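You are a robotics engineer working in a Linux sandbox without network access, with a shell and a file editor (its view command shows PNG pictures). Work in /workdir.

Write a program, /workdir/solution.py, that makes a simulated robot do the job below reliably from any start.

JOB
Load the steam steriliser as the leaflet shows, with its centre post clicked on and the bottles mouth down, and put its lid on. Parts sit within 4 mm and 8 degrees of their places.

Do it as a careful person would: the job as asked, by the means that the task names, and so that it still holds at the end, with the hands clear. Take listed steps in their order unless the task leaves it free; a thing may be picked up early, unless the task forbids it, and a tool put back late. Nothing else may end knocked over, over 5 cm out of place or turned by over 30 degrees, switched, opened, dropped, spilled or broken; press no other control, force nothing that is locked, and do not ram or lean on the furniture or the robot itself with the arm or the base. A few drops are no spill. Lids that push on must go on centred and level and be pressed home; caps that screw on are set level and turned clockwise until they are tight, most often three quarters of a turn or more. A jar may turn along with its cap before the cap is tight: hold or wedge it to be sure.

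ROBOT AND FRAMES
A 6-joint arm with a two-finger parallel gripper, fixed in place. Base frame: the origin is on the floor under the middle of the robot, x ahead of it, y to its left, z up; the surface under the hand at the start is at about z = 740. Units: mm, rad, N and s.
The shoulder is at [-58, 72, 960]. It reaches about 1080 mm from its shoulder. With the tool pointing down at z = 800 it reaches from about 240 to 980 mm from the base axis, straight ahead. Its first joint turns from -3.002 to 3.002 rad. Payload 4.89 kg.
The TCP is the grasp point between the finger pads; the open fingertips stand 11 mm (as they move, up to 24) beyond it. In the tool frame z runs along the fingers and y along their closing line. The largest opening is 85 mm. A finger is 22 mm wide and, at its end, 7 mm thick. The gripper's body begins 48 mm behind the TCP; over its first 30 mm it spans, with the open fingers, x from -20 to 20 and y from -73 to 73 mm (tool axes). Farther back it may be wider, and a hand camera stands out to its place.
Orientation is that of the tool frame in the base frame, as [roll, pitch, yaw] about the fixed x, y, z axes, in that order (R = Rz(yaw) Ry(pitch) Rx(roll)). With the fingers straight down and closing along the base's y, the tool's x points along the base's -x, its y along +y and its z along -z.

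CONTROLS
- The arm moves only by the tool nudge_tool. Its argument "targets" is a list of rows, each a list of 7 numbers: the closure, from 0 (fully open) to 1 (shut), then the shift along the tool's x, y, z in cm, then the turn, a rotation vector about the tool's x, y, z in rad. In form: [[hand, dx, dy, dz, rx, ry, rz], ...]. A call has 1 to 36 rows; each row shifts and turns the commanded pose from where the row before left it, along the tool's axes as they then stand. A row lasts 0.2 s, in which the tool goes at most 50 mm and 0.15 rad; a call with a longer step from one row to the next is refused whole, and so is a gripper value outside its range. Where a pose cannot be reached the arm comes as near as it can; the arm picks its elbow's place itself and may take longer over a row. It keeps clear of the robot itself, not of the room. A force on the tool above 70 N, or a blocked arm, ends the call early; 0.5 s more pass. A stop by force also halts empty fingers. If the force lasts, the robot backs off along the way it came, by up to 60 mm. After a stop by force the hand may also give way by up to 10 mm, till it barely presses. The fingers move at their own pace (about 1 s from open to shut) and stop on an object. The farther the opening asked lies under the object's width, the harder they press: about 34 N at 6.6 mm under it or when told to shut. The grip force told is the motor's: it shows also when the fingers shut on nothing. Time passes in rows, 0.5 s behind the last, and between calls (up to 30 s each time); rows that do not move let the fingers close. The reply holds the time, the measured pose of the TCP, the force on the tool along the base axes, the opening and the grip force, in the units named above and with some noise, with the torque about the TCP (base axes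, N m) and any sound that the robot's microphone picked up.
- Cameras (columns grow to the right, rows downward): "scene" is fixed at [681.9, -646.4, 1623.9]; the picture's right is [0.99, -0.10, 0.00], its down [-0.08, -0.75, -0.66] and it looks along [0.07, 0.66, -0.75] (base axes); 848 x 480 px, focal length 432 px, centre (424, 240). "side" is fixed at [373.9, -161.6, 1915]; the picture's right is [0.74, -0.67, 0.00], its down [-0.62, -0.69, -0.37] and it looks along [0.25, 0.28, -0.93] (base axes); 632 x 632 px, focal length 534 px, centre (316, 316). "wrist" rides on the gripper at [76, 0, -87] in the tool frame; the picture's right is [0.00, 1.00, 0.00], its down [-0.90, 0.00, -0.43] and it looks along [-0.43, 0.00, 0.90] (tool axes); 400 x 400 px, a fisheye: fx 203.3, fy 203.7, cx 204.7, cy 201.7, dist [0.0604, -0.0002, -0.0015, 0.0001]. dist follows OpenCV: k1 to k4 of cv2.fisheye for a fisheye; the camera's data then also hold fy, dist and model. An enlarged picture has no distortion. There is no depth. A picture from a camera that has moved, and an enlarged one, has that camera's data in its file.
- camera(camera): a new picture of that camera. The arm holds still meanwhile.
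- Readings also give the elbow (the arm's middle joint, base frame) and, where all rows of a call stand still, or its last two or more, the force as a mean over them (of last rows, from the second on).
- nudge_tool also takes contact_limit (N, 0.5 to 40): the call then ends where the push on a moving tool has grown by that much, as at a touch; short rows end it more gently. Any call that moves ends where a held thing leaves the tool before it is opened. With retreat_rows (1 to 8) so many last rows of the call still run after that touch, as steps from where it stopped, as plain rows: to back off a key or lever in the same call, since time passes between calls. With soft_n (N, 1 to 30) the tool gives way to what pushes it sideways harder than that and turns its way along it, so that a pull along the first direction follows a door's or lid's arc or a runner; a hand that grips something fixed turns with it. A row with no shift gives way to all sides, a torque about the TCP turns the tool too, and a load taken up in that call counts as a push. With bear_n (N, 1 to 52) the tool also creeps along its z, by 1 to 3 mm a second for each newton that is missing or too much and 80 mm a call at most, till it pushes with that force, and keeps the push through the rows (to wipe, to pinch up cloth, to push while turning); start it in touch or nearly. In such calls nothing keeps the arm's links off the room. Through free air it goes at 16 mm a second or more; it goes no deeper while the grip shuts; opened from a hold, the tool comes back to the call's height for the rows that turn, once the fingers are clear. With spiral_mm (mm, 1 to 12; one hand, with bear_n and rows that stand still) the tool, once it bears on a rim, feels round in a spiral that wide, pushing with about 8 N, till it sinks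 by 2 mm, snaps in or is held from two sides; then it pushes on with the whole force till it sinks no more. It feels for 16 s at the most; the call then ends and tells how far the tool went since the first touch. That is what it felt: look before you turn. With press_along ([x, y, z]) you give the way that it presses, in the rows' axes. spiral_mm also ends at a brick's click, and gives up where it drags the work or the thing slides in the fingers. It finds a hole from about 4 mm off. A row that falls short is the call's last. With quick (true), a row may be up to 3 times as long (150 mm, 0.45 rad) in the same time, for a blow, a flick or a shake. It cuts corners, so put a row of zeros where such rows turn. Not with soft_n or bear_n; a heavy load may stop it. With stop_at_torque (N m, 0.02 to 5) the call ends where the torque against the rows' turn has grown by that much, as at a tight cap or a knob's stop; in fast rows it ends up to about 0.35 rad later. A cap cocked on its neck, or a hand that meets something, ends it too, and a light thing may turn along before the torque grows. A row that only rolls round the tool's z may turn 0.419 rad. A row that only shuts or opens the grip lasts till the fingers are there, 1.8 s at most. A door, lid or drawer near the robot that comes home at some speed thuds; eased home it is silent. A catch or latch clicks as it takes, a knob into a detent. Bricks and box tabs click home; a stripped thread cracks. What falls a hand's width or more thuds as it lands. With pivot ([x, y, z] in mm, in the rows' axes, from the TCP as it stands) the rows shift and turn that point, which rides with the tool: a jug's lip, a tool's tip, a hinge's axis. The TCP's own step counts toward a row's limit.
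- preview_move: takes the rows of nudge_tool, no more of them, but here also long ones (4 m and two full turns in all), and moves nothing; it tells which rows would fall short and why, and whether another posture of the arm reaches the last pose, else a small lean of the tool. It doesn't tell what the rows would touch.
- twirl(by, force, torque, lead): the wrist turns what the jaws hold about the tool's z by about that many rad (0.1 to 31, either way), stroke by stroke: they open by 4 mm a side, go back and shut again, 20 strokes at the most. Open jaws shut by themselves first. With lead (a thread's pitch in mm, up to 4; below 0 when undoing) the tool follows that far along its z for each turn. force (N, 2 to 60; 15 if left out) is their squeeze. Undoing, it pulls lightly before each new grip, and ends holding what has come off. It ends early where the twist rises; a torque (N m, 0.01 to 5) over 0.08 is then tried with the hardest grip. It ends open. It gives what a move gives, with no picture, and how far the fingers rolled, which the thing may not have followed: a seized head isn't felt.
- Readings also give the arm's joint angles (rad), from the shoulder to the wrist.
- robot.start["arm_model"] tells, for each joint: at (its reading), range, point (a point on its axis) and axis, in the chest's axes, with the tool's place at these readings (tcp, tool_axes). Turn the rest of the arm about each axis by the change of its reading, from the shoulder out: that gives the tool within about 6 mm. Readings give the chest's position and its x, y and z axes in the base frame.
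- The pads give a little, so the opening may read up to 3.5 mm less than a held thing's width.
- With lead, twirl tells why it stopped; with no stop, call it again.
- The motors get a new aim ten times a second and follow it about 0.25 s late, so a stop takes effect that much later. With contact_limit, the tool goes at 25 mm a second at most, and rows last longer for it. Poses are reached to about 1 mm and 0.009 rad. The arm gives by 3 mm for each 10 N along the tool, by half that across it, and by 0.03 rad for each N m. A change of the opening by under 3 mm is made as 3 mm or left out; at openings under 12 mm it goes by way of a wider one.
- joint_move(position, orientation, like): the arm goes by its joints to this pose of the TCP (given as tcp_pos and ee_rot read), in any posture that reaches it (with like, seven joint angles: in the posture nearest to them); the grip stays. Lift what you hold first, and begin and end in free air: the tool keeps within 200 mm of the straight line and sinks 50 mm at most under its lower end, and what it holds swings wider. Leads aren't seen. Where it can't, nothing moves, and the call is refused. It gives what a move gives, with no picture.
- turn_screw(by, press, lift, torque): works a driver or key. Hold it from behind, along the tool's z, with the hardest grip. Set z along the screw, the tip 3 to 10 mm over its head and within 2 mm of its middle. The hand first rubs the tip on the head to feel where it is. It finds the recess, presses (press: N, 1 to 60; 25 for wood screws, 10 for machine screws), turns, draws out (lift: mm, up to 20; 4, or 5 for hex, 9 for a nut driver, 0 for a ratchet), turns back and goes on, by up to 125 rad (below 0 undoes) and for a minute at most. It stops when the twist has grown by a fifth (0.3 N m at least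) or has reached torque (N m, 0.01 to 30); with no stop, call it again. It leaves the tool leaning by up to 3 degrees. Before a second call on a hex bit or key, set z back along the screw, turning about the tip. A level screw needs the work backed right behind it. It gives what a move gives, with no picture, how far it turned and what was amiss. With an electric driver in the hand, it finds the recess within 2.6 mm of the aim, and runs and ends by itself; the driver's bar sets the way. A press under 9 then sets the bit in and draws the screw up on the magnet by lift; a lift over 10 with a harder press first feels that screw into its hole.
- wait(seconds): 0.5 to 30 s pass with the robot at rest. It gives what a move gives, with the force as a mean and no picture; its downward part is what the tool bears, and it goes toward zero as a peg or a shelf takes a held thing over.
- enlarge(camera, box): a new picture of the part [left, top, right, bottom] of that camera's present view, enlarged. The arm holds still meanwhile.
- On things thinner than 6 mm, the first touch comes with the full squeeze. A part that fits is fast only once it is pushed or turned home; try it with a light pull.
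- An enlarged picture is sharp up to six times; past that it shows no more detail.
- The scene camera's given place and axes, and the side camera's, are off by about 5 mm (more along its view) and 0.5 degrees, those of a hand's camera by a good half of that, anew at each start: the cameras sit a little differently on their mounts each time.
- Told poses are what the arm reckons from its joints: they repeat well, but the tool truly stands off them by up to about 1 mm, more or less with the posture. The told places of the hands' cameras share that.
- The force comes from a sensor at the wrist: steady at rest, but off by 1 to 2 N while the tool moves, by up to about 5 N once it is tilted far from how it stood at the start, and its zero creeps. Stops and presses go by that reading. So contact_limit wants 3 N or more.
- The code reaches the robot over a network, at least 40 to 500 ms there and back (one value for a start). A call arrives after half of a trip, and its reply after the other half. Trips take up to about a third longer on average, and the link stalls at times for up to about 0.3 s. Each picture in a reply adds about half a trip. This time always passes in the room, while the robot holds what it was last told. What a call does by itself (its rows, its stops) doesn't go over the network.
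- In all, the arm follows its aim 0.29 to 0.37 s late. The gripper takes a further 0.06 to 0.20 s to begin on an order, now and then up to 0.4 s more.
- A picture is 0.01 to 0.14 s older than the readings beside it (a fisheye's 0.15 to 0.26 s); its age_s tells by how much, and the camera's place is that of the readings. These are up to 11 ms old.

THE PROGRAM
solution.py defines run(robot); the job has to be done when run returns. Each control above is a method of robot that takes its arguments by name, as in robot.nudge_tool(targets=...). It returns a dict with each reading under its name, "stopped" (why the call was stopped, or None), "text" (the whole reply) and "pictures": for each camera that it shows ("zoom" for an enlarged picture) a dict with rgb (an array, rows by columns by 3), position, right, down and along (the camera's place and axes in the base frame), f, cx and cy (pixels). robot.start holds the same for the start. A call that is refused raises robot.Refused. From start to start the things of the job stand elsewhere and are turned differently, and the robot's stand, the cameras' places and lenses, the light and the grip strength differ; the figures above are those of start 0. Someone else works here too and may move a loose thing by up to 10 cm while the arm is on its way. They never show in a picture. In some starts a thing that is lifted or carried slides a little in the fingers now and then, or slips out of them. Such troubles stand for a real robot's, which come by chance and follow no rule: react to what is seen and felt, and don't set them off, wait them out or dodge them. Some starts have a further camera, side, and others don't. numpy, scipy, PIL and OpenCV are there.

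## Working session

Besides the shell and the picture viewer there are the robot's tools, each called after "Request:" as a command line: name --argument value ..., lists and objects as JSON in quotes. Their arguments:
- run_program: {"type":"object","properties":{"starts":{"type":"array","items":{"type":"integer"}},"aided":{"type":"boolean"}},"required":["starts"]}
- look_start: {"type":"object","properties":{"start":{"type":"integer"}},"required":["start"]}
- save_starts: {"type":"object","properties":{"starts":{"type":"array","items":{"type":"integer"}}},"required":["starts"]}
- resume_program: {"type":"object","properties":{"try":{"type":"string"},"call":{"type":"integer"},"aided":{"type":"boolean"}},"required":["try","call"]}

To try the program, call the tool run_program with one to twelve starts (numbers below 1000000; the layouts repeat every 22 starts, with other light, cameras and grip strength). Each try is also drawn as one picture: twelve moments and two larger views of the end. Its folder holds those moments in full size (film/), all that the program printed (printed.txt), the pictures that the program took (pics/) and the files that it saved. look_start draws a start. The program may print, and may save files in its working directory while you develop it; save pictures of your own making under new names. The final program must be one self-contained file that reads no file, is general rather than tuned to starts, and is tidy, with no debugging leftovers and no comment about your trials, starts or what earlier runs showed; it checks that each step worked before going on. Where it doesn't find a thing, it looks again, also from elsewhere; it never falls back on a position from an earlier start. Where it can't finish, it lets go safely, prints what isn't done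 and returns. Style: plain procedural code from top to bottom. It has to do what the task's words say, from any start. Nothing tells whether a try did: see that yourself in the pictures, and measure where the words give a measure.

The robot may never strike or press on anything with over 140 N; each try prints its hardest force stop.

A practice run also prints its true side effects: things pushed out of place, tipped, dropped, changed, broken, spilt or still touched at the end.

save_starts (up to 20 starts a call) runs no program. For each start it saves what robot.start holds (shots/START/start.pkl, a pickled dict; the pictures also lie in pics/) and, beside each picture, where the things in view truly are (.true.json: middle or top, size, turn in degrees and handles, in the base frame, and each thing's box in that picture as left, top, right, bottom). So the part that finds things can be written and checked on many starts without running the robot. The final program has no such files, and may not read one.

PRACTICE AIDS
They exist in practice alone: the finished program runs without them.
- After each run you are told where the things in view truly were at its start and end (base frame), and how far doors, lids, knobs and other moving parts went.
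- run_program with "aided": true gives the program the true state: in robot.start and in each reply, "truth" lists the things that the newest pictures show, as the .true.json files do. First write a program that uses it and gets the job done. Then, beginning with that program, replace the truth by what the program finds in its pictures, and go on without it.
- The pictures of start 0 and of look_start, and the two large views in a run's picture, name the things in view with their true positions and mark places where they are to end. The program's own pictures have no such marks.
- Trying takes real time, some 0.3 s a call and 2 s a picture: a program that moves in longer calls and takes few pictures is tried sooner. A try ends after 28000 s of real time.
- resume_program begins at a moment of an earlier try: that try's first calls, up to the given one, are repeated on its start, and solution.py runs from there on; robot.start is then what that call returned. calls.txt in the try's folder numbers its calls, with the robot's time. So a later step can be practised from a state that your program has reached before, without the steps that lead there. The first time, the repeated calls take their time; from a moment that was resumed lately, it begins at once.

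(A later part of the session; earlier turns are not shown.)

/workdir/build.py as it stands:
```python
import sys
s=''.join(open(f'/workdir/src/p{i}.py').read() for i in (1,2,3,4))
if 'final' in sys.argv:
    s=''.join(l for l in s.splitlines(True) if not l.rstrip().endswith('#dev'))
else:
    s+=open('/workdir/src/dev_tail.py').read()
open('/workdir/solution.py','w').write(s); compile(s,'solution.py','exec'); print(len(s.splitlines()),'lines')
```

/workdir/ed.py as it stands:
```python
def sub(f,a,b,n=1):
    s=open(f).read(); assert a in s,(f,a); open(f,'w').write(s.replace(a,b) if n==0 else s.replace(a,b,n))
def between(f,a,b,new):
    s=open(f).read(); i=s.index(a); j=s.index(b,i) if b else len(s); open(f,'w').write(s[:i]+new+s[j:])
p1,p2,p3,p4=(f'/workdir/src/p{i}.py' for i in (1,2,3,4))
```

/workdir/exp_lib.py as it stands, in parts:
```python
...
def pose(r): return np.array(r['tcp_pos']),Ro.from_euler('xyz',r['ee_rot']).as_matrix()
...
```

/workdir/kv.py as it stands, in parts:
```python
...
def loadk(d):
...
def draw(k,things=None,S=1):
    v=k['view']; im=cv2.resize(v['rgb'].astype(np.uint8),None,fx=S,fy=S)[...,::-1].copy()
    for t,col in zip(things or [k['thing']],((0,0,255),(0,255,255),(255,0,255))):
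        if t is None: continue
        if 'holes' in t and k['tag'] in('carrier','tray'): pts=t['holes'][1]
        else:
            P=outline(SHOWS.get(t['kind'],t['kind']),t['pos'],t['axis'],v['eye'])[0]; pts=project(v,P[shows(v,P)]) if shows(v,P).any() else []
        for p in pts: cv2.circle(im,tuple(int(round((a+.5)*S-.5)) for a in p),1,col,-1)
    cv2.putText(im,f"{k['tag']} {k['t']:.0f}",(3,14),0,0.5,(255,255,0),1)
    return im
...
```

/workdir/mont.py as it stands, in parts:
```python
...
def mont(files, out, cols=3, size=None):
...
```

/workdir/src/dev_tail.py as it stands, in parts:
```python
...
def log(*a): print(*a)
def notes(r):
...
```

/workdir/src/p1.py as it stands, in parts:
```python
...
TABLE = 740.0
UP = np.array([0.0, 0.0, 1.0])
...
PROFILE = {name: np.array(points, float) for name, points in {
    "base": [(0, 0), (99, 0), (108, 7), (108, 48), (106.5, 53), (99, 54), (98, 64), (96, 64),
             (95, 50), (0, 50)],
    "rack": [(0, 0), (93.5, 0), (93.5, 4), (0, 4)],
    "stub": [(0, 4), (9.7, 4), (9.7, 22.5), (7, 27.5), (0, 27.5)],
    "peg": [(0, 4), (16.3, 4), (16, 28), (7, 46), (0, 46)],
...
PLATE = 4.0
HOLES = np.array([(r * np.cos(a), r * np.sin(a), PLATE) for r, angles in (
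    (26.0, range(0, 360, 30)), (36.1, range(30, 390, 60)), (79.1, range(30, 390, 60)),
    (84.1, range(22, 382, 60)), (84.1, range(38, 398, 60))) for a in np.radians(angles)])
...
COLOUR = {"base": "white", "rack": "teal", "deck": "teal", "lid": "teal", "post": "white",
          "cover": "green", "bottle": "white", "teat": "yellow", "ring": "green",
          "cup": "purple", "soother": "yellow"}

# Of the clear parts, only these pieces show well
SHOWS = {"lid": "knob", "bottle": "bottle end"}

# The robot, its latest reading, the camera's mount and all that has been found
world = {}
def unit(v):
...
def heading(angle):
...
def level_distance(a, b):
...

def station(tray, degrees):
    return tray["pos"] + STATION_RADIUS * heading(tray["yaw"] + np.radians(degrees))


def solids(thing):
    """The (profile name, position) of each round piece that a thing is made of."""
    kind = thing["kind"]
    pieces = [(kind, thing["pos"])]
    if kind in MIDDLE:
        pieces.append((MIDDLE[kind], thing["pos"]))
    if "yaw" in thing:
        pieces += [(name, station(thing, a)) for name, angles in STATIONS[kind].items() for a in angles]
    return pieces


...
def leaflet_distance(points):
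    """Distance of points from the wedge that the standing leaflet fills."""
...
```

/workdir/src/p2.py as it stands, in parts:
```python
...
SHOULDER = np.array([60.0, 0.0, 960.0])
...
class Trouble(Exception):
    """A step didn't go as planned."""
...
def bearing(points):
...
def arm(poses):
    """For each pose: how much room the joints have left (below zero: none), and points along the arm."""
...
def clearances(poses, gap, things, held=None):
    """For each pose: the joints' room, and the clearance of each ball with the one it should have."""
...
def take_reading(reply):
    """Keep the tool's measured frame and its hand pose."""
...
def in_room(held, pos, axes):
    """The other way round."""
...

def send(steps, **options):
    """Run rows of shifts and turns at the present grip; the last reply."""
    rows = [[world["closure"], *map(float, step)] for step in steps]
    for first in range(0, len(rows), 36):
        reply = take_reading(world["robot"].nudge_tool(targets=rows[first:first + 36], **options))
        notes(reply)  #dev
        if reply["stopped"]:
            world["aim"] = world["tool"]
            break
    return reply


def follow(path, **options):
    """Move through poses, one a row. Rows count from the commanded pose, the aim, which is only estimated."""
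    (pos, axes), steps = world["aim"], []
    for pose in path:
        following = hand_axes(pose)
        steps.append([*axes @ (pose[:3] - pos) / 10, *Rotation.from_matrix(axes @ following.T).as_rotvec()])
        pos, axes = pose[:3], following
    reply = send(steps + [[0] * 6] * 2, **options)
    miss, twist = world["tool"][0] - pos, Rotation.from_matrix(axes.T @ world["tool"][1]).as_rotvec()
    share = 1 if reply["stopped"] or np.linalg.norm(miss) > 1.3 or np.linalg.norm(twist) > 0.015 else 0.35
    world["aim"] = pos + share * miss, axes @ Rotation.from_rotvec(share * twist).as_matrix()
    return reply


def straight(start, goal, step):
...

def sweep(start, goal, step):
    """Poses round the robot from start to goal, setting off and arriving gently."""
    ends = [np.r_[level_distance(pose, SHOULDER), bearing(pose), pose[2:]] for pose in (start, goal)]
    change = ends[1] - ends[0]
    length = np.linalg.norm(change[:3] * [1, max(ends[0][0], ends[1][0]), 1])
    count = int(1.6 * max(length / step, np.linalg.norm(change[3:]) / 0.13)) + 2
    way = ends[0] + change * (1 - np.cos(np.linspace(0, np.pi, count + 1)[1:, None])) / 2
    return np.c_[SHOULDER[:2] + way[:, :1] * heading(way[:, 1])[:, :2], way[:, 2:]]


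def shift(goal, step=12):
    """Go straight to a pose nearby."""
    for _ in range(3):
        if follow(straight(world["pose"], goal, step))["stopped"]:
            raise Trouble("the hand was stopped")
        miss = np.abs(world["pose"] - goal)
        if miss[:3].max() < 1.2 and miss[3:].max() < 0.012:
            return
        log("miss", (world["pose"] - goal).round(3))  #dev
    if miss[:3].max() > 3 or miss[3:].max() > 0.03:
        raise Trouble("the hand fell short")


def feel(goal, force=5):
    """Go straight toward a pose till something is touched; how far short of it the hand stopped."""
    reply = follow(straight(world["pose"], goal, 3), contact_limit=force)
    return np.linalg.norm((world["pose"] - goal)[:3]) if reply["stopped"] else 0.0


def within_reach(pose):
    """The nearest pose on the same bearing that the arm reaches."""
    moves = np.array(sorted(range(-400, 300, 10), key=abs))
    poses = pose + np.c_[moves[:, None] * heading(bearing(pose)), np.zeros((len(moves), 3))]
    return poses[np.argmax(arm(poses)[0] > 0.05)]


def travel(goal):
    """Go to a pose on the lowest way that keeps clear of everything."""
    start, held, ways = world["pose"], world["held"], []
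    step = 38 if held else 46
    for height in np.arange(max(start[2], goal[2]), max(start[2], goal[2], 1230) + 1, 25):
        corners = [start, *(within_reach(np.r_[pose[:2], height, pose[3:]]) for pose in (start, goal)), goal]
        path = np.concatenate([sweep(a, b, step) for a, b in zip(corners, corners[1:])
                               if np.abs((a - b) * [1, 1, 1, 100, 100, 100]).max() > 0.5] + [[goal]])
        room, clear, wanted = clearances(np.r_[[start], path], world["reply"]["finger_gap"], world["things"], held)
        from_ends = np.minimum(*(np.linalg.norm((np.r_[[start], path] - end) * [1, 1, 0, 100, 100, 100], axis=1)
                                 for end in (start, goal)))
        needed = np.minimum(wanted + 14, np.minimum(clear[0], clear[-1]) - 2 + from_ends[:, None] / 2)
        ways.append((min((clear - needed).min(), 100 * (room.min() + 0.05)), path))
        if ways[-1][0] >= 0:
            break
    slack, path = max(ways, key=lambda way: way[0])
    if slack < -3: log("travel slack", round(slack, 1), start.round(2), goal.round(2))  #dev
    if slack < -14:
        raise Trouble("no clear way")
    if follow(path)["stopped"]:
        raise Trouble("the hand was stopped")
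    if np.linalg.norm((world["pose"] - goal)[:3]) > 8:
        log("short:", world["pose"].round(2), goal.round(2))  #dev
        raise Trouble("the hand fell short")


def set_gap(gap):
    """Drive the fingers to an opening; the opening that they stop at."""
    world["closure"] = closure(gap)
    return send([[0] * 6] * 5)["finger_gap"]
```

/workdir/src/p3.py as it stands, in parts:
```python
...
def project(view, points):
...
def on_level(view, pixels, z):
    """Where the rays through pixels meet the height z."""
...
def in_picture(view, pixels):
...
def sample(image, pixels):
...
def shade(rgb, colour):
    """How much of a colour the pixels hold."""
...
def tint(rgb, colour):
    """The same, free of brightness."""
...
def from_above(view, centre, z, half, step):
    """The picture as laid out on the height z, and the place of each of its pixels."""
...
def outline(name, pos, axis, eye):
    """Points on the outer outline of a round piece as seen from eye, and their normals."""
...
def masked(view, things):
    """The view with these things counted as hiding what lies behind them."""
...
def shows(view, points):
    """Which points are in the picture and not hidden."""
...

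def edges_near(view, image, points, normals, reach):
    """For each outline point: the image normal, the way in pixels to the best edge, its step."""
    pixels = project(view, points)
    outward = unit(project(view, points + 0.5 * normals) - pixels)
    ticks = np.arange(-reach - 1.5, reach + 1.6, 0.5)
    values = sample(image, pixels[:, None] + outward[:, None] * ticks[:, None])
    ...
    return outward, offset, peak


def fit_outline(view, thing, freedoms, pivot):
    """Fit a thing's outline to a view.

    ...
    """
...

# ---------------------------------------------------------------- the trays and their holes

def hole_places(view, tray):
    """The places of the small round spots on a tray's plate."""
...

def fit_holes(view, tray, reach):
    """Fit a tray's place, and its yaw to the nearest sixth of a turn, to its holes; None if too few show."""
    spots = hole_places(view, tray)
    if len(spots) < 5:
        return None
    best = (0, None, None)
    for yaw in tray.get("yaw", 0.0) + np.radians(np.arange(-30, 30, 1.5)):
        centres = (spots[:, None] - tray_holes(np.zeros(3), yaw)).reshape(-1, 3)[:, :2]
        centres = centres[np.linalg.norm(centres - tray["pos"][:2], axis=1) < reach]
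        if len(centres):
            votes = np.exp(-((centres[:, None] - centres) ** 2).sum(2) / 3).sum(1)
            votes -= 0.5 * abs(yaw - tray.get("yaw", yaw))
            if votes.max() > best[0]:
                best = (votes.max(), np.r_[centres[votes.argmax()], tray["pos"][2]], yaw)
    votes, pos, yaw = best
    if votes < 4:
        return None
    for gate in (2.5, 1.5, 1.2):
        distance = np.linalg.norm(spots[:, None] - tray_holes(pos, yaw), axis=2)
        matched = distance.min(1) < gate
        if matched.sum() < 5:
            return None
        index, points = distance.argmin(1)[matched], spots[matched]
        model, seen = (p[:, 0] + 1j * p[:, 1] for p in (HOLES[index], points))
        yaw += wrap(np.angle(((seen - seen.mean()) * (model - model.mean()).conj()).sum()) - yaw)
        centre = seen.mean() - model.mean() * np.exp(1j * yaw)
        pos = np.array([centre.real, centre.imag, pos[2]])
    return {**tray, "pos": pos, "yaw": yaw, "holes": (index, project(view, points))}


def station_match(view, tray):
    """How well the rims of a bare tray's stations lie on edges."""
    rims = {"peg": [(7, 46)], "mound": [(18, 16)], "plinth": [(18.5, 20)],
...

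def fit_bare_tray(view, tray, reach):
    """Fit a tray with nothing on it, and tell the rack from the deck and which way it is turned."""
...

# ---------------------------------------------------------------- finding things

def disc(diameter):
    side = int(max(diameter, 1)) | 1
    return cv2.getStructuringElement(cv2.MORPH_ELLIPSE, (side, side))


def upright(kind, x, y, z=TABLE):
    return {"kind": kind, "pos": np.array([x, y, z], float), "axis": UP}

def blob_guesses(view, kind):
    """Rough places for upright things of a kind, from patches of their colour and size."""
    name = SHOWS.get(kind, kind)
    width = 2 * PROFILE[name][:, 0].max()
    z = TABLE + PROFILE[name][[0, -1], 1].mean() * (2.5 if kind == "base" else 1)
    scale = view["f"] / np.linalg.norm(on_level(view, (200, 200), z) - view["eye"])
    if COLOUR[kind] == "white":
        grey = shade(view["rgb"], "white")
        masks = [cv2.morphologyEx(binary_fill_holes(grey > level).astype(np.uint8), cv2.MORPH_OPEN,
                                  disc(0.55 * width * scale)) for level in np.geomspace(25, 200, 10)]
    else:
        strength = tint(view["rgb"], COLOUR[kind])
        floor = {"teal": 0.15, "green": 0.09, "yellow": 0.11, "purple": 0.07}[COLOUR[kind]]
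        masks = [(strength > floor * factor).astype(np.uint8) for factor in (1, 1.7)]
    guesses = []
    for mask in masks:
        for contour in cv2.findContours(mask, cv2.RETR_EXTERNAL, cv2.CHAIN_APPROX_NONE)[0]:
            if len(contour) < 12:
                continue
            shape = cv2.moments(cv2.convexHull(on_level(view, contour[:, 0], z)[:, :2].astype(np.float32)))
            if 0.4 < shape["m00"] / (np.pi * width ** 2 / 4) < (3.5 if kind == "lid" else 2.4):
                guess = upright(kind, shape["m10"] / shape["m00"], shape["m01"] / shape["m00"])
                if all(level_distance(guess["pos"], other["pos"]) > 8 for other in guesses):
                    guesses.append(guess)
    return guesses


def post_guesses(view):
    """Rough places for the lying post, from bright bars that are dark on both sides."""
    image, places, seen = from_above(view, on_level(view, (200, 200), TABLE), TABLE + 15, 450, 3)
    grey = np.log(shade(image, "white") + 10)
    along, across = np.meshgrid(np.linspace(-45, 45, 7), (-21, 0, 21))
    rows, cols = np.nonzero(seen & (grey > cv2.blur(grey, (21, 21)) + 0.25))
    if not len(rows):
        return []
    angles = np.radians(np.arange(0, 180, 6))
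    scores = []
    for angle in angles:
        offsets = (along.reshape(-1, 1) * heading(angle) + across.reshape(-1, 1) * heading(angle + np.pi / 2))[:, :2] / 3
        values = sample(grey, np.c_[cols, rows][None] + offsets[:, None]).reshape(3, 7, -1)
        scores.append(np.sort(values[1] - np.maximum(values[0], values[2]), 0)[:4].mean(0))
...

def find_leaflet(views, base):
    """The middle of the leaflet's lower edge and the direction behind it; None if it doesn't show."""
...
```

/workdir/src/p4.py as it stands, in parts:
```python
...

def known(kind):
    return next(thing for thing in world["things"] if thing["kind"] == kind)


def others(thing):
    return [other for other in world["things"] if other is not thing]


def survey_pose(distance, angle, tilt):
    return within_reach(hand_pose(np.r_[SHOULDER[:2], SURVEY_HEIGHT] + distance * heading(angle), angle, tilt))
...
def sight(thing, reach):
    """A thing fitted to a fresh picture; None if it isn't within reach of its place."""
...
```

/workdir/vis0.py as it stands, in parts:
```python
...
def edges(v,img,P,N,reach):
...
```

```bash
cd /workdir && python3 - <<'E'
from ed import *
# ---- p1
sub(p1,'''# Of the clear parts, only these pieces show well
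SHOWS = {"lid": "knob", "bottle": "bottle end"}
''','''# The angles from upright, in degrees, at which a fallen part comes to rest
RESTS = {"post": (90.5,), "cover": (91, 114, 180), "bottle": (90, 180), "teat": (113,), "ring": (104, 180),
         "cup": (97, 180), "soother": (120,)}
''')
sub(p1,'''def station(tray, degrees):''','''def leaning(lean, azimuth):
    return np.cos(lean) * UP + np.sin(lean) * heading(azimuth)


def lean_of(thing):
    return float(np.arccos(np.clip(thing["axis"][2], -1, 1)))


def shown(thing):
    """The piece of a thing that shows well in pictures: of the clear ones, not all does."""
    if thing["kind"] == "lid":
        return "knob"
    return "bottle end" if thing["kind"] == "bottle" and lean_of(thing) < 0.3 else thing["kind"]


def middle_of(thing):
    return thing["pos"] + thing["axis"] * PROFILE[shown(thing)][[0, -1], 1].mean()


def size_of(thing):
    profile = PROFILE[shown(thing)]
    return np.hypot(profile[:, 0].max(), np.ptp(profile[:, 1]) / 2)


def above_table(thing):
    """The height of a thing's lowest point."""
    lean = lean_of(thing)
    return thing["pos"][2] + (PROFILE[thing["kind"]] @ [-np.sin(lean), np.cos(lean)]).min() - TABLE


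def centred(kind, middle, axis=UP):
    """A thing with its middle at a point."""
    thing = {"kind": kind, "pos": np.zeros(3), "axis": axis}
    return {**thing, "pos": middle - middle_of(thing)}


def on_table(kind, middle, axis=UP):
    """A thing that rests on the table with its middle over a point."""
    thing = centred(kind, np.r_[middle[:2], TABLE], axis)
    return {**thing, "pos": thing["pos"] - above_table(thing) * UP}


def station(tray, degrees):''')

# ---- p2
between(p2,'def send(steps','def follow(','''def has_grip():
    return world["reply"]["finger_gap"] > 4 and world["reply"]["finger_force"] > 1.5


def send(steps, **options):
    """Run rows of shifts and turns at the present grip; the last reply."""
    rows = [[world["closure"], *map(float, step)] for step in steps]
    for first in range(0, len(rows), 36):
        reply = take_reading(world["robot"].nudge_tool(targets=rows[first:first + 36], **options))
        notes(reply)  #dev
        if world["held"] and ("left the tool" in str(reply["stopped"]) or not has_grip()):
            lost = in_room(world["held"], *world["tool"])
            log("LOST", lost["kind"], lost["pos"].round(), round(above_table(lost)), reply["finger_gap"], reply["finger_force"])  #dev
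            world.update(held=None, doubt=middle_of(lost), aim=world["tool"])
            raise Trouble(f"the {lost['kind']} slipped out of the fingers")
        if reply["stopped"]:
            world["aim"] = world["tool"]
            break
    return reply


''')
between(p2,'def sweep(','def shift(','''def eased(corners, step):
    """Poses, one a row, along a line through these, setting off and arriving gently."""
    change = np.diff(corners, axis=0)
    rows = np.r_[0, np.cumsum(np.maximum(np.linalg.norm(change[:, :3], axis=1) / step,
                                         np.linalg.norm(change[:, 3:], axis=1) / 0.13))]
    if rows[-1] < 0.02:
        return corners[:0]
    times = rows[-1] * (1 - np.cos(np.linspace(0, np.pi, int(1.6 * rows[-1]) + 3)[1:])) / 2
    return np.array([np.interp(times, rows, column) for column in corners.T]).T


''')
between(p2,'def feel(','def within_reach(','''def feel(goal, force=5):
    """Go straight toward a pose till something is touched; how far short of it the hand stopped."""
    follow(straight(world["pose"], goal, 3), contact_limit=force)
    return np.linalg.norm((world["pose"] - goal)[:3])


''')
between(p2,'def travel(','def set_gap(','''def sweep(start, goal, relief):
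    """Poses round the robot from start to goal, and the way gone at each.

    With relief, from 0 to 1, the hand hangs straighter and at an easier distance in between.
    """
    ends = [np.r_[level_distance(pose, SHOULDER), bearing(pose), pose[2:]] for pose in (start, goal)]
    length = np.linalg.norm((ends[1] - ends[0]) * [1, max(ends[0][0], ends[1][0]), 0, 120, 150, 150]) + 200 * relief
    way = np.linspace(*ends, int(length / 15) + 2)
    easy = np.c_[np.clip(way[:, 0], 480, 760), way[:, 1:4], np.zeros((len(way), 2))]
    way += (easy - way) * relief * np.minimum(1.6 * np.sin(np.linspace(0, np.pi, len(way))), 1)[:, None]
    return np.c_[SHOULDER[:2] + way[:, :1] * heading(way[:, 1])[:, :2], way[:, 2:]], np.linspace(0, length, len(way))


def route(start, goal, relief):
    """A sweep at heights that clear everything; None if the arm can't follow it.

    A held thing stays low, so that it would not fall far. An empty hand stays as high as the higher end.
    """
    scene = world["reply"]["finger_gap"], world["things"], world["held"]
    track, gone = sweep(start, goal, relief)
    levels = np.arange(TABLE, 1320, 12.0)
    poses = np.repeat(track[:, None], len(levels), 1)
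    poses[..., 2] = levels
    room, clear, wanted = clearances(poses.reshape(-1, 6), *scene)
    at_start, at_goal = clearances(np.array([start, goal]), *scene)[1] - 1
    needed = np.minimum(wanted + (8 if world["held"] else 25),
                        np.minimum(at_start + gone[:, None] / 3, at_goal + gone[::-1, None] / 3))
    blocked = (clear.reshape(len(track), len(levels), -1) < needed[:, None]).any(2)
    floor = np.where(blocked, levels + 12, TABLE).max(1)
    floor[[0, -1]] = start[2], goal[2]
    track[:, 2] = (floor - 2.5 * np.abs(gone[:, None] - gone)).max(1)
    reached = room.reshape(blocked.shape) > 0.1
    track[:, 2] = np.maximum(track[:, 2], np.where(reached, levels, np.inf).min(1, initial=levels[-1], where=reached) * reached.any(1))
    if not world["held"]:
        track[:, 2] = np.maximum(track[:, 2], np.minimum(max(start[2], goal[2]), np.where(reached, levels, 0).max(1)))
    return track if arm(track)[0].min() > min(*arm(np.array([start, goal]))[0], 0) - 0.05 else None


def travel(goal):
    """Go to a pose on a way that keeps clear of everything."""
    start = world["pose"]
    for relief in (0, 0.5, 1):
        track = route(start, goal, relief)
        if track is not None:
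            break
    else:
        log("no way", start.round(2), goal.round(2))  #dev
        raise Trouble("there is no clear way for the hand")
    legs = np.array([start, track[0]]), track, np.array([track[-1], goal])
    if follow([*itertools.chain(*(eased(leg, 30 if world["held"] else 46) for leg in legs)), goal])["stopped"]:
        raise Trouble("the hand was stopped")
    if np.linalg.norm((world["pose"] - goal)[:3]) > 8:
        log("short:", world["pose"].round(2), goal.round(2))  #dev
        raise Trouble("the hand fell short")


''')
sub(p2,'''    track[:, 2] = np.maximum(track[:, 2], np.where(reached, levels, np.inf).min(1, initial=levels[-1], where=reached) * reached.any(1))
''','''    track[1:-1, 2] = np.maximum(track[:, 2], levels[reached.argmax(1)])[1:-1]
''')

# ---- p3
between(p3,'def fit_outline(','# ---------------------------------------------------------------- the trays and their holes','''def fit_outline(views, thing, freedoms):
    """Fit a thing's outline to one or more views.

    Each freedom is (shift, turn, range): a way in which the thing may be off, and by how
    much. Returns the fitted thing with its "support", the share of its visible outline
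    that lies on an edge, and "seen", the share that is visible.
    """
    name, pivot, pos, axis = shown(thing), middle_of(thing), thing["pos"], thing["axis"]
    views = [view for view in views if in_picture(view, project(view, pivot))]
    images = [shade(view["rgb"], COLOUR[thing["kind"]]) for view in views]
    shifts, turns, ranges = (np.array(column, float) for column in zip(*freedoms))
    ticks = np.linspace(-1, 1, (21, 15, 9, 5, 5)[len(ranges) - 1])
    mixes = np.array(list(itertools.product(ticks, repeat=len(ranges))))
    total = np.zeros(len(ranges))
    for stage, extent in (("grid", 1), ("grid", 0.25), ("edges", 3), ("edges", 2), ("edges", 1.5), ("judge", 2)):
        rows, seen = [], []
        for view, image in zip(views, images):
            points, normals = outline(name, pos, axis, view["eye"])
            visible = shows(view, points)
            if visible.sum() < 15:
                continue
            seen.append(visible.mean())
            points, scale = points[visible], view["f"] / np.linalg.norm(pivot - view["eye"])
            pixels, fine = project(view, points), max(1.2, 0.5 * scale)
            outward = unit(project(view, points + 0.5 * normals[visible]) - pixels)
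            flow = (project(view, points + 1e-3 * (shifts[:, None] + np.cross(turns[:, None], points - pivot))) - pixels) * 1e3
            if stage == "grid":
                width = max(1.2, 0.6 * scale * extent * ranges[0] * (ticks[1] - ticks[0]))
                rows.append(overlay(image, pixels[::2] + np.tensordot(mixes * extent * ranges, flow[:, ::2], 1), width * outward[::2]))
            else:
                offset, strength = edges_near(image, pixels, outward, extent * fine)
                strong, light = np.percentile(strength, 75), np.median(sample(view["rgb"], pixels).max(1))
                rows.append(np.c_[strength > max(0.03 * light, 0.12 * strong), np.clip(strength / (0.6 * strong + 1e-6), 0, 1),
                                  offset / fine, (flow * outward).sum(2).T / fine])
        if not rows:
            return {**thing, "support": 0.0, "seen": 0.0}
        if stage == "grid":
            change = mixes[np.argmax(np.mean(rows, 0) - 0.02 * (mixes ** 2).sum(1))] * extent * ranges
        else:
            rows = np.concatenate(rows)
            (sharp, trust, offset), slopes = rows[:, :3].T, rows[:, 3:]
            if stage == "judge":
                return {**thing, "pos": pos, "axis": axis, "support": (sharp * (np.abs(offset) < 1)).mean(), "seen": max(seen)}
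            change = np.zeros(len(ranges))
            for _ in range(5):
                weight = trust / (1 + ((offset - slopes @ change) / (0.4 * extent)) ** 2) ** 2
                change = np.linalg.solve(slopes.T * weight @ slopes + np.diag(20 / ranges ** 2),
                                         slopes.T @ (weight * offset) - 20 * total / ranges ** 2)
        total += change
        turn = Rotation.from_rotvec(change @ turns)
        pos, axis = pivot + turn.apply(pos - pivot) + change @ shifts, turn.apply(axis)
        pivot = pivot + change @ shifts


def fit_on_level(views, thing, reach):
    """Fit a thing whose height is known and that may be off by reach; one that leans may be turned too."""
    freedoms = [((1, 0, 0), (0, 0, 0), reach), ((0, 1, 0), (0, 0, 0), reach)]
    if abs(thing["axis"][2]) < 0.98:
        freedoms.append(((0, 0, 0), UP, min(reach / size_of(thing), 0.4)))
    return fit_outline(views, thing, freedoms)


def fit_freely(views, thing, reach, lean):
    """Fit a thing that may be off by reach and by lean in any direction."""
    across = unit(np.cross(thing["axis"], [0.31, 0.95, 0.07]))
    freedoms = [(shift, (0, 0, 0), reach) for shift in np.eye(3)]
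    if lean:
        freedoms += [((0, 0, 0), turn, lean) for turn in (across, np.cross(thing["axis"], across))]
    return fit_outline(views, thing, freedoms)


''')
between(p3,'def edges_near(','def fit_outline(','''def edges_near(image, pixels, outward, reach):
    """For each outline point: the way in pixels to the best edge, and its step."""
    ticks = np.arange(-reach - 1.5, reach + 1.6, 0.5)
    values = sample(image, pixels[:, None] + outward[:, None] * ticks[:, None])
    steps, ticks = values[:, :-4] - values[:, 4:], ticks[2:-2]
    best = 1 + np.argmax((steps * np.exp(-0.5 * (ticks / reach) ** 2))[:, 1:-1], 1)
    before, peak, after = (steps[np.arange(len(best)), best + k] for k in (-1, 0, 1))
    return ticks[best] + np.clip(0.25 * (before - after) / np.minimum(before - 2 * peak + after, -1e-6), -1, 1), peak


def overlay(image, outlines, outward):
    """How well each of several outlines lies on edges."""
    steps = sample(image, outlines - outward) - sample(image, outlines + outward)
    return np.tanh(steps / (0.3 * np.percentile(np.abs(steps[::3]), 95) + 1)).mean(1)


''')
between(p3,'def fit_holes(','def station_match(','''def fit_holes(view, tray, reach):
    """Fit a tray's place, and its yaw to the nearest sixth of a turn, to its holes; None if too few show.

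    Till the camera is calibrated, the tray may seem a little larger or smaller than it is.
    """
    spots = hole_places(view, tray) @ [1, 1j, 0]
    model, expected = HOLES @ [1, 1j, 0], tray["pos"] @ [1, 1j, 0]
    sizes = [1] if world["mount error"].any() else np.linspace(0.94, 1.06, 7)
    best = (4, None, None)
    for turn, size in itertools.product(np.radians(np.arange(-30, 30, 1.5)), sizes):
        factor = size * np.exp(1j * (tray.get("yaw", 0.0) + turn))
        centres = (spots[:, None] - factor * model).ravel()
        centres = centres[np.abs(centres - expected) < reach]
        votes = np.exp(-np.abs(centres[:, None] - centres) ** 2 / 3).sum(1) - 0.5 * abs(turn) * ("yaw" in tray)
        if votes.max(initial=0) > best[0]:
            best = (votes.max(), centres[votes.argmax()], factor)
    _, centre, factor = best
    if centre is None:
        return None
    for gate in (2.5, 1.5, 1.2):
        distance = np.abs(spots[:, None] - centre - factor * model)
        index, seen = distance.argmin(1)[distance.min(1) < gate], spots[distance.min(1) < gate]
        if len(index) < 5:
            return None
        factor = ((seen - seen.mean()) * model[index].conj()).sum() / model[index].var() / len(index)
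        factor /= abs(factor) if len(sizes) == 1 else 1
        centre = seen.mean() - factor * model[index].mean()
    pixels = project(view, np.c_[seen.real, seen.imag, np.full(len(seen), tray["pos"][2] + PLATE)])
    return {**tray, "pos": np.array([centre.real, centre.imag, tray["pos"][2]]), "yaw": np.angle(factor), "holes": (index, pixels)}


''')
between(p3,'def fit_bare_tray(','# ---------------------------------------------------------------- finding things','''def fit_bare_tray(view, tray, kinds):
    """Fit a tray with nothing on it, and tell which of these kinds it is and which way it is turned."""
    found = fit_holes(view, {key: tray[key] for key in ("kind", "pos", "axis")}, 25)
    if found is None or len(found["holes"][0]) < 10:
        return None
    choices = [{**found, "kind": kind, "yaw": found["yaw"] + k * np.pi / 3} for kind in kinds for k in range(6)]
    return max(choices, key=lambda choice: station_match(view, choice))


''')
between(p3,'def upright(','def find_leaflet(','''def blob_guesses(view, kind):
    """Rough poses for upright things of a kind, from patches of their colour and size."""
    model = on_table(kind, np.zeros(3))
    width = 2 * PROFILE[shown(model)][:, 0].max()
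    z = middle_of(model)[2] + (30 if kind == "base" else 0)
    scale = view["f"] / np.linalg.norm(on_level(view, (200, 200), z) - view["eye"])
    if COLOUR[kind] == "white":
        grey = shade(view["rgb"], "white")
        masks = [cv2.morphologyEx(binary_fill_holes(grey > level).astype(np.uint8), cv2.MORPH_OPEN,
                                  disc(0.55 * width * scale)) for level in np.geomspace(25, 200, 10)]
    else:
        strength = tint(view["rgb"], COLOUR[kind])
        masks = [(strength > LEAST_TINT[COLOUR[kind]] * factor).astype(np.uint8) for factor in (1, 1.7)]
    guesses = []
    for mask in masks:
        for contour in cv2.findContours(mask, cv2.RETR_EXTERNAL, cv2.CHAIN_APPROX_NONE)[0]:
            if len(contour) < 12:
                continue
            shape = cv2.moments(cv2.convexHull(on_level(view, contour[:, 0], z)[:, :2].astype(np.float32)))
            if 0.4 < shape["m00"] / (np.pi * width ** 2 / 4) < (3.5 if kind == "lid" else 2.4):
                guess = on_table(kind, np.array([shape["m10"], shape["m01"]]) / shape["m00"])
                if all(level_distance(guess["pos"], other["pos"]) > 8 for other in guesses):
                    guesses.append(guess)
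    return guesses


def post_guesses(view, z):
    """Rough poses for the post lying at the height z, from bright bars that are dark on both sides."""
    image, places, seen = from_above(view, on_level(view, (200, 200), z), z, 450, 3)
    grey = np.log(shade(image, "white") + 10)
    along, across = np.meshgrid(np.linspace(-45, 45, 7), (-21, 0, 21))
    rows, cols = np.nonzero(seen & (grey > cv2.blur(grey, (21, 21)) + 0.25))
    if not len(rows):
        return []
    angles = np.radians(np.arange(0, 180, 6))
    scores = []
    for angle in angles:
        offsets = (along.reshape(-1, 1) * heading(angle) + across.reshape(-1, 1) * heading(angle + np.pi / 2))[:, :2] / 3
        values = sample(grey, np.c_[cols, rows][None] + offsets[:, None]).reshape(3, 7, -1)
        scores.append(np.sort(values[1] - np.maximum(values[0], values[2]), 0)[:4].mean(0))
    scores = np.array(scores)
    guesses = []
    while scores.max() > 0.4 and len(guesses) < 12:
        turn, spot = np.unravel_index(scores.argmax(), scores.shape)
        centre = places[rows[spot], cols[spot]]
        for axis in (leaning(np.radians(RESTS["post"][0]), angles[turn] + half) for half in (0, np.pi)):
            guesses += [centred("post", centre + axis * offset, axis) for offset in (-20, 0, 20)]
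        scores[:, np.linalg.norm(places[rows, cols] - centre, axis=1) < 80] = 0
    return guesses


def looks_right(view, thing):
    """Whether the colours inside a fitted outline are those of its kind."""
    kind = thing["kind"]
    points, _ = outline(shown(thing), thing["pos"], thing["axis"], view["eye"])
    rim, centre = project(view, points), project(view, middle_of(thing))
    inside = sample(view["rgb"], np.concatenate([centre + (rim - centre) * k for k in (0.85, 0.7, 0.5)]))
    outside = sample(view["rgb"], centre + (rim - centre) * 1.25)
    if COLOUR[kind] == "white":
        brighter = np.median(shade(inside, "white")) / np.median(shade(outside, "white") + 1)
        neutral = max(np.median(tint(inside, colour)) for colour in ("green", "teal", "purple")) < 0.07
        return neutral and brighter > (1.1 if kind == "bottle" else 1.5)
    strength = np.percentile(tint(inside, COLOUR[kind]), 70)
    if COLOUR[kind] in ("green", "yellow") and (strength > 0.3) != (kind in ("ring", "soother")):
        return False
    return strength > LEAST_TINT[COLOUR[kind]]


def sightings(view, kind):
    """The things of a kind that a view shows standing on the table; the post lies."""
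    found = []
    for guess in post_guesses(view, TABLE + 15) if kind == "post" else blob_guesses(view, kind):
        if np.linalg.norm(guess["pos"][:2]) > 1400:
            continue
        thing = fit_on_level([view], guess, 15)
        if thing["support"] > 0.6 and thing["seen"] > 0.6 and looks_right(view, thing):
            found.append({**thing, "view": view})
    found.sort(key=lambda thing: -thing["support"])
    return [thing for i, thing in enumerate(found)
            if all(level_distance(middle_of(thing), middle_of(other)) > 35 for other in found[:i])]


''')
sub(p3,'''# ---------------------------------------------------------------- finding things

''','''# ---------------------------------------------------------------- finding things

LEAST_TINT = {"teal": 0.15, "green": 0.09, "yellow": 0.11, "purple": 0.07}


''')
open(p3,'a').write('''

def suspects(views, kind, around, half):
    """Points near a place where the views agree on a patch of a kind's colour that the map doesn't explain.

    A bottle is told by its green stars.
    """
    colour = "green" if kind == "bottle" else COLOUR[kind]
    alike = [thing for thing in world["things"] if COLOUR[thing["kind"]] == colour or (colour, thing["kind"]) == ("green", "bottle")]
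    radius, ticks = PROFILE["knob" if kind == "lid" else kind][:, 0].max(), np.arange(-half, half, 7.0)
    points = np.stack(np.meshgrid(around[0] + ticks, around[1] + ticks, TABLE + np.arange(12, 280, 12)), -1).reshape(-1, 3)
    low = points[:, 2] < TABLE + (70 if kind == "bottle" else 40)
    over_base = np.linalg.norm((points - known("base")["pos"])[:, :2], axis=1) < 125
    points = points[points[:, 2] > TABLE + 185 if kind == "lid" else low | over_base]
    if world["leaflet"]:
        points = points[leaflet_distance(points) > 0]
    score = -(points[:, 2] - TABLE) / 2000
    for view in views:
        size = radius * view["f"] / (view["eye"][2] - TABLE)
        strength = tint(view["rgb"], colour)
        mask = ((strength > LEAST_TINT[colour]) & (masked(view, alike)["hidden"] == 0)).astype(np.uint8)
        if kind == "bottle":
            mask = cv2.dilate(mask, disc(0.7 * size))
        share = cv2.GaussianBlur(mask.astype(np.float32), (0, 0), 0.7 * size)
        pixels = project(view, points)
        for first in range(0, len(points), 30000):
            part = np.s_[first:first + 30000]
            score[part] += shows(view, points[part]) * (sample(share, pixels[part]) - 0.1)
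    found = []
    while len(found) < 4 and score.max(initial=0) > 0.2:
        found.append(points[score.argmax()])
        score[np.linalg.norm((points - found[-1]) * [1, 1, 0.3], axis=1) < 1.6 * radius] = 0
    return found


def identify(views, kind, point):
    """The pose, however it stands or lies, in which a thing with its middle near a point best fits the views."""
    def best(things):
        return max(things, key=lambda thing: thing["support"])

    def axes(leans, count):
        return [leaning(lean, azimuth) for lean in np.radians(leans)
                for azimuth in np.linspace(0, 2 * np.pi, max(round(count * np.sin(lean)), 1), endpoint=False)]

    found = best(fit_on_level(views, on_table(kind, point, axis), 18) for axis in axes((0, *RESTS.get(kind, ())), 10))
    if found["support"] < 0.85:
        leans = (0, 45, 90, 135, 180) if kind in RESTS else (0,)
        free = best(fit_freely(views, centred(kind, point, axis), 12, 0.45 * (kind != "lid")) for axis in axes(leans, 8))
        free = fit_freely(views, free, 4, 0.15 * (kind != "lid"))
        if free["support"] > found["support"] + 0.1 and above_table(free) > -4:
            return free
    return found
''')
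sub(p1,'def solids(thing):','''def known(kind):
    return next(thing for thing in world["things"] if thing["kind"] == kind)


def others(thing):
    return [other for other in world["things"] if other is not thing]


def solids(thing):''')
between(p4,'def known(kind):','def survey_pose(','')
sub('kv.py',"SHOWS.get(t['kind'],t['kind'])","shown(t)")
E
python3 build.py; cat > t19.py <<'E'
import sys,glob,time
args=sys.argv[1:]; sys.argv=['x']
exec(open('kv.py').read().split("if __name__")[0])
ims=[]
for s in eval(args[0]):
    K=[k for k in loadk(f'runs/011_start{s}') if k['tag']=='search']
    for i in range(0,len(K),3):
        kind,at,h,tilt=K[i]['step']
        if len(args)>1 and kind not in args[1]: continue
        V=[k['view'] for k in K[i:i+3]]; world.update(things=K[i]['things'],leaflet=K[i]['leaflet'])
        T={tuple(x['centre']):x for k in K[i:i+3] for x in k['truth'] or [] if x['name'].endswith(kind)}
        t0=time.time(); P=suspects(V,kind,at,260); t1=time.time()
        print(s,kind,len(P),'%.1fs'%(t1-t0))
        for p in P[:2]:
            t0=time.time(); f=identify(V,kind,p)
            c=f['pos']+f['axis']*PROFILE[kind][:,1].max()/2
            x=min(T.values(),key=lambda x:np.linalg.norm(c-x['centre'])) if T else None
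            print('   p-c',(p-c).round(),'lean',round(np.degrees(lean_of(f))),'h',round(above_table(f),1),'sup %.2f seen %.2f'%(f['support'],f['seen']),[int(looks_right(v,f)) for v in V if in_picture(v,project(v,c))],x and ((c-x['centre']).round(),x['tilt']),'%.0fs'%(time.time()-t0))
            k=max(K[i:i+3],key=lambda k:-np.abs(project(k['view'],c)-200).max()); im=draw(k,[f],2); q=np.clip(project(k['view'],c)*2,120,680).astype(int)
            ims.append(im[q[1]-120:q[1]+120,q[0]-120:q[0]+120])
mont(ims,'tmp/s.png',8,220)
E
python3 t19.py "[11]"
```

```text
1503 lines
11 soother 3 0.1sTraceback (most recent call last):
  File "/workdir/t19.py", line 15, in <module>
    t0=time.time(); f=identify(V,kind,p)
                      ~~~~~~~~^^^^^^^^^^
  File "<string>", line 987, in identify
  File "<string>", line 981, in best
  File "<string>", line 987, in <genexpr>
  File "<string>", line 715, in fit_on_level
  File "<string>", line 1238, in size_of
NameError: name 'SHOWS' is not defined
```

View /workdir/tmp/s.png

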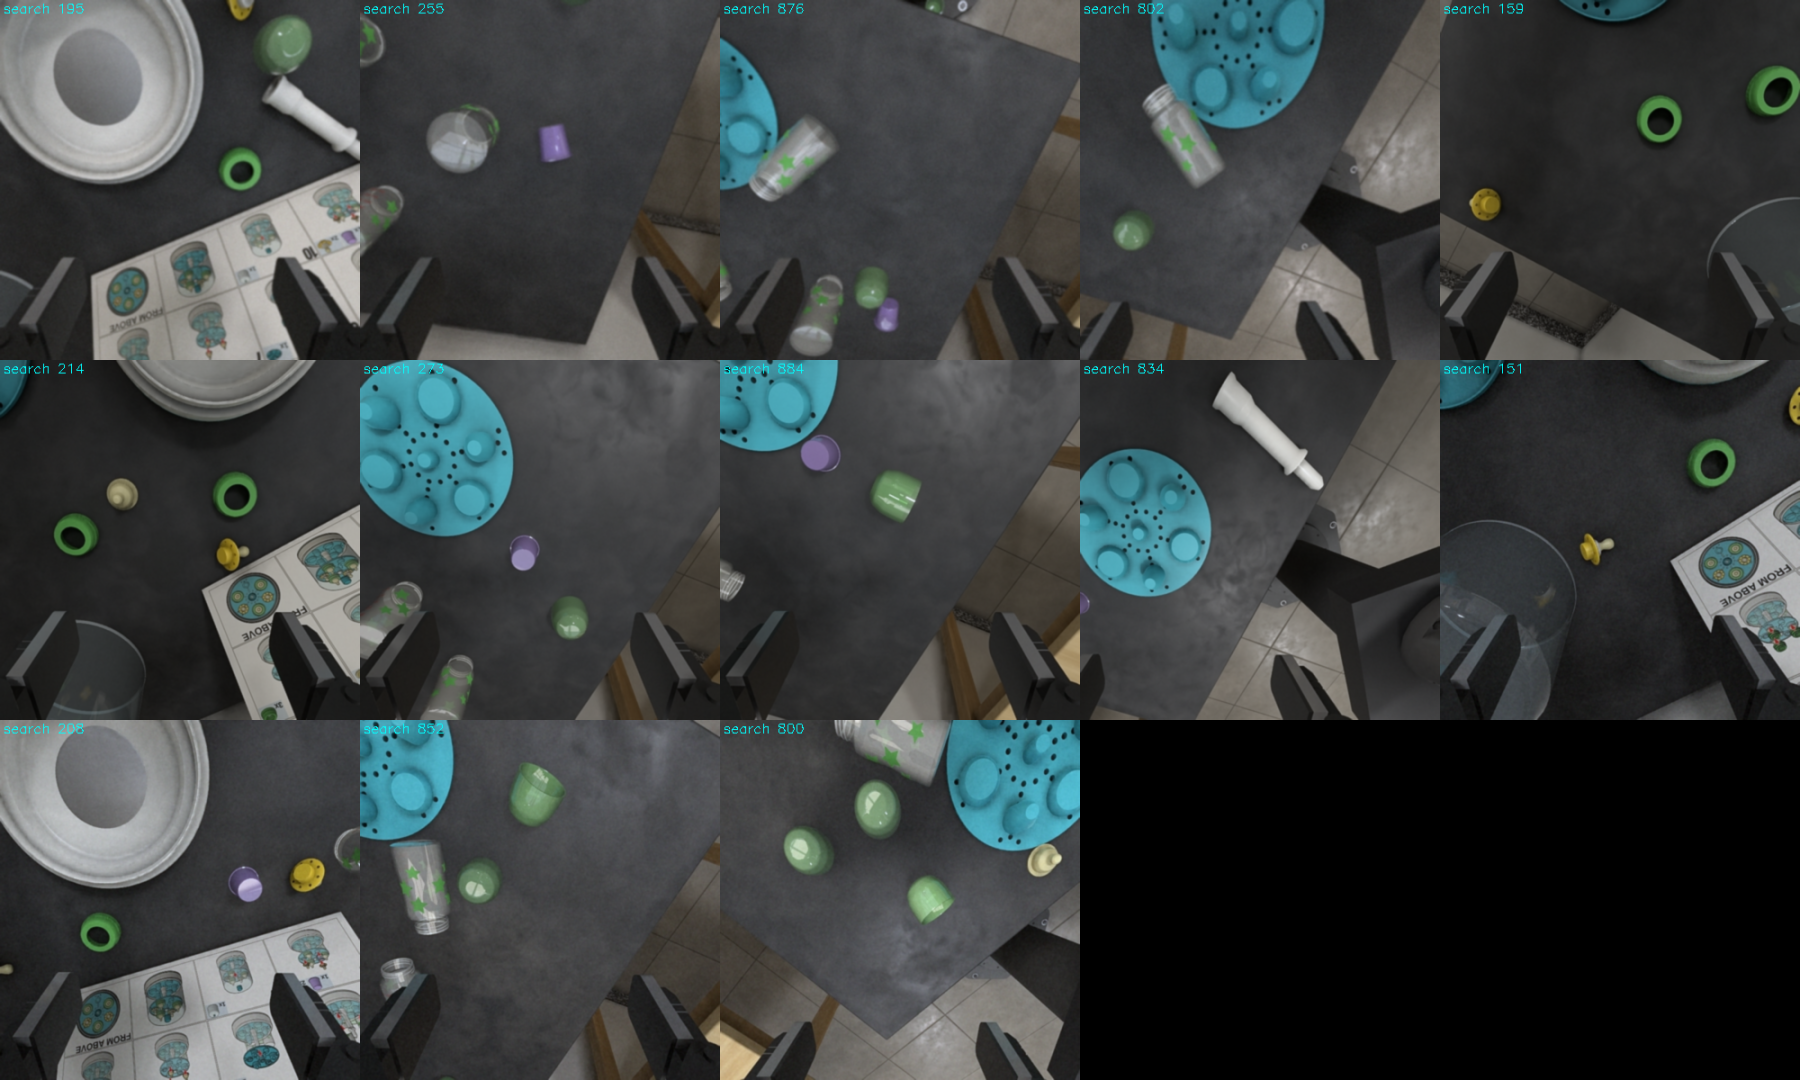

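```bash
cd /workdir && python3 - <<'E'
from ed import *
between(p4,'def size_of(thing):','def sight(','')
E
python3 build.py; python3 t19.py "[11]"
```

```text
1498 lines
11 soother 3 0.2s
   p-c [ 13. -17.  -3.] lean 120 h 0.0 sup 0.35 seen 1.00 [1, 1] None 6s
   p-c [-7.  7. -3.] lean 120 h 0.0 sup 0.41 seen 0.78 [0, 1] None 4s
11 cup 4 0.1s
   p-c [ 1. -1. -5.] lean 97 h 0.0 sup 0.88 seen 1.00 [1, 1, 1] None 1s
   p-c [15. 27. 19.] lean 97 h 0.0 sup 0.87 seen 1.00 [1, 1, 1] None 1s
11 ring 4 0.1s
   p-c [0. 0. 2.] lean 180 h 0.0 sup 1.00 seen 1.00 [1, 1, 1] (array([ 0., -1.,  0.]), 180) 1s
   p-c [-6. -5. 11.] lean 104 h 0.0 sup 0.30 seen 1.00 [1, 0, 0] (array([-36.,   4.,  15.]), 180) 4s
11 ring 4 0.1s
   p-c [3. 6. 2.] lean 180 h 0.0 sup 0.98 seen 1.00 [1, 1, 1] (array([ 0., -0.,  0.]), 180) 1s
   p-c [ 1. -2.  2.] lean 0 h 0.0 sup 0.94 seen 1.00 [1, 1, 1] (array([-1., -1.,  0.]), 0) 1s
11 ring 1 0.1s
   p-c [ 1. -1.  2.] lean 0 h 0.0 sup 0.94 seen 1.00 [1, 1, 1] (array([ 0., -1.,  0.]), 0) 1s
11 teat 3 0.1s
   p-c [ -4. -10.   1.] lean 113 h 0.0 sup 0.94 seen 1.00 [1, 1, 1] (array([-0., -1.,  0.]), 113) 1s
   p-c [10. 18.  1.] lean 113 h 0.0 sup 0.94 seen 1.00 [1, 1, 1] (array([-0., -1.,  0.]), 113) 1s
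11 teat 4 0.1s
   p-c [ 2. -9.  1.] lean 113 h 0.0 sup 0.87 seen 1.00 [1, 1, 1] (array([-0., -2.,  0.]), 113) 1s
   p-c [-4.  9.  1.] lean 113 h 0.0 sup 0.77 seen 1.00 [1, 1, 1] (array([-0., -0., -1.]), 111) 6s
11 bottle 4 0.1s
   p-c [  1.   0. -15.] lean 90 h 0.0 sup 0.33 seen 0.80 [0, 0] (array([135., -89.,  -0.]), 90) 3s
   p-c [-6. -3. 21.] lean 90 h 0.0 sup 0.59 seen 1.00 [1, 1, 1] (array([ 2., -1., -0.]), 90) 4s
11 bottle 4 0.1s
   p-c [-1.  1. -3.] lean 90 h 0.0 sup 0.70 seen 1.00 [1, 1, 1] (array([ 2., -0.,  1.]), 90) 4s
   p-c [-8. -1.  9.] lean 90 h 0.0 sup 0.52 seen 1.00 [1, 1, 1] (array([ 1., -3.,  1.]), 90) 3s
11 bottle 4 0.1s
   p-c [  3. -13.  -3.] lean 90 h 0.0 sup 0.70 seen 1.00 [1, 1, 1] (array([ 2., -1.,  1.]), 90) 4s
   p-c [-5. 11. 21.] lean 90 h 0.0 sup 0.66 seen 0.83 [1, 1, 1] (array([ 1., -2.,  1.]), 90) 3s
11 cover 1 0.1s
   p-c [-8.  3.  9.] lean 91 h 0.0 sup 0.32 seen 1.00 [0, 0, 0] (array([  87., -124.,    3.]), 0) 6s
11 cover 4 0.1s
   p-c [ -1.  -1. -12.] lean 0 h 0.0 sup 0.90 seen 1.00 [1, 1, 1] (array([ 1., -1., -0.]), 0) 2s
   p-c [ 0. -5. 10.] lean 114 h 0.0 sup 0.28 seen 1.00 [0, 0, 1] (array([ -21., -214.,    2.]), 0) 6s
```

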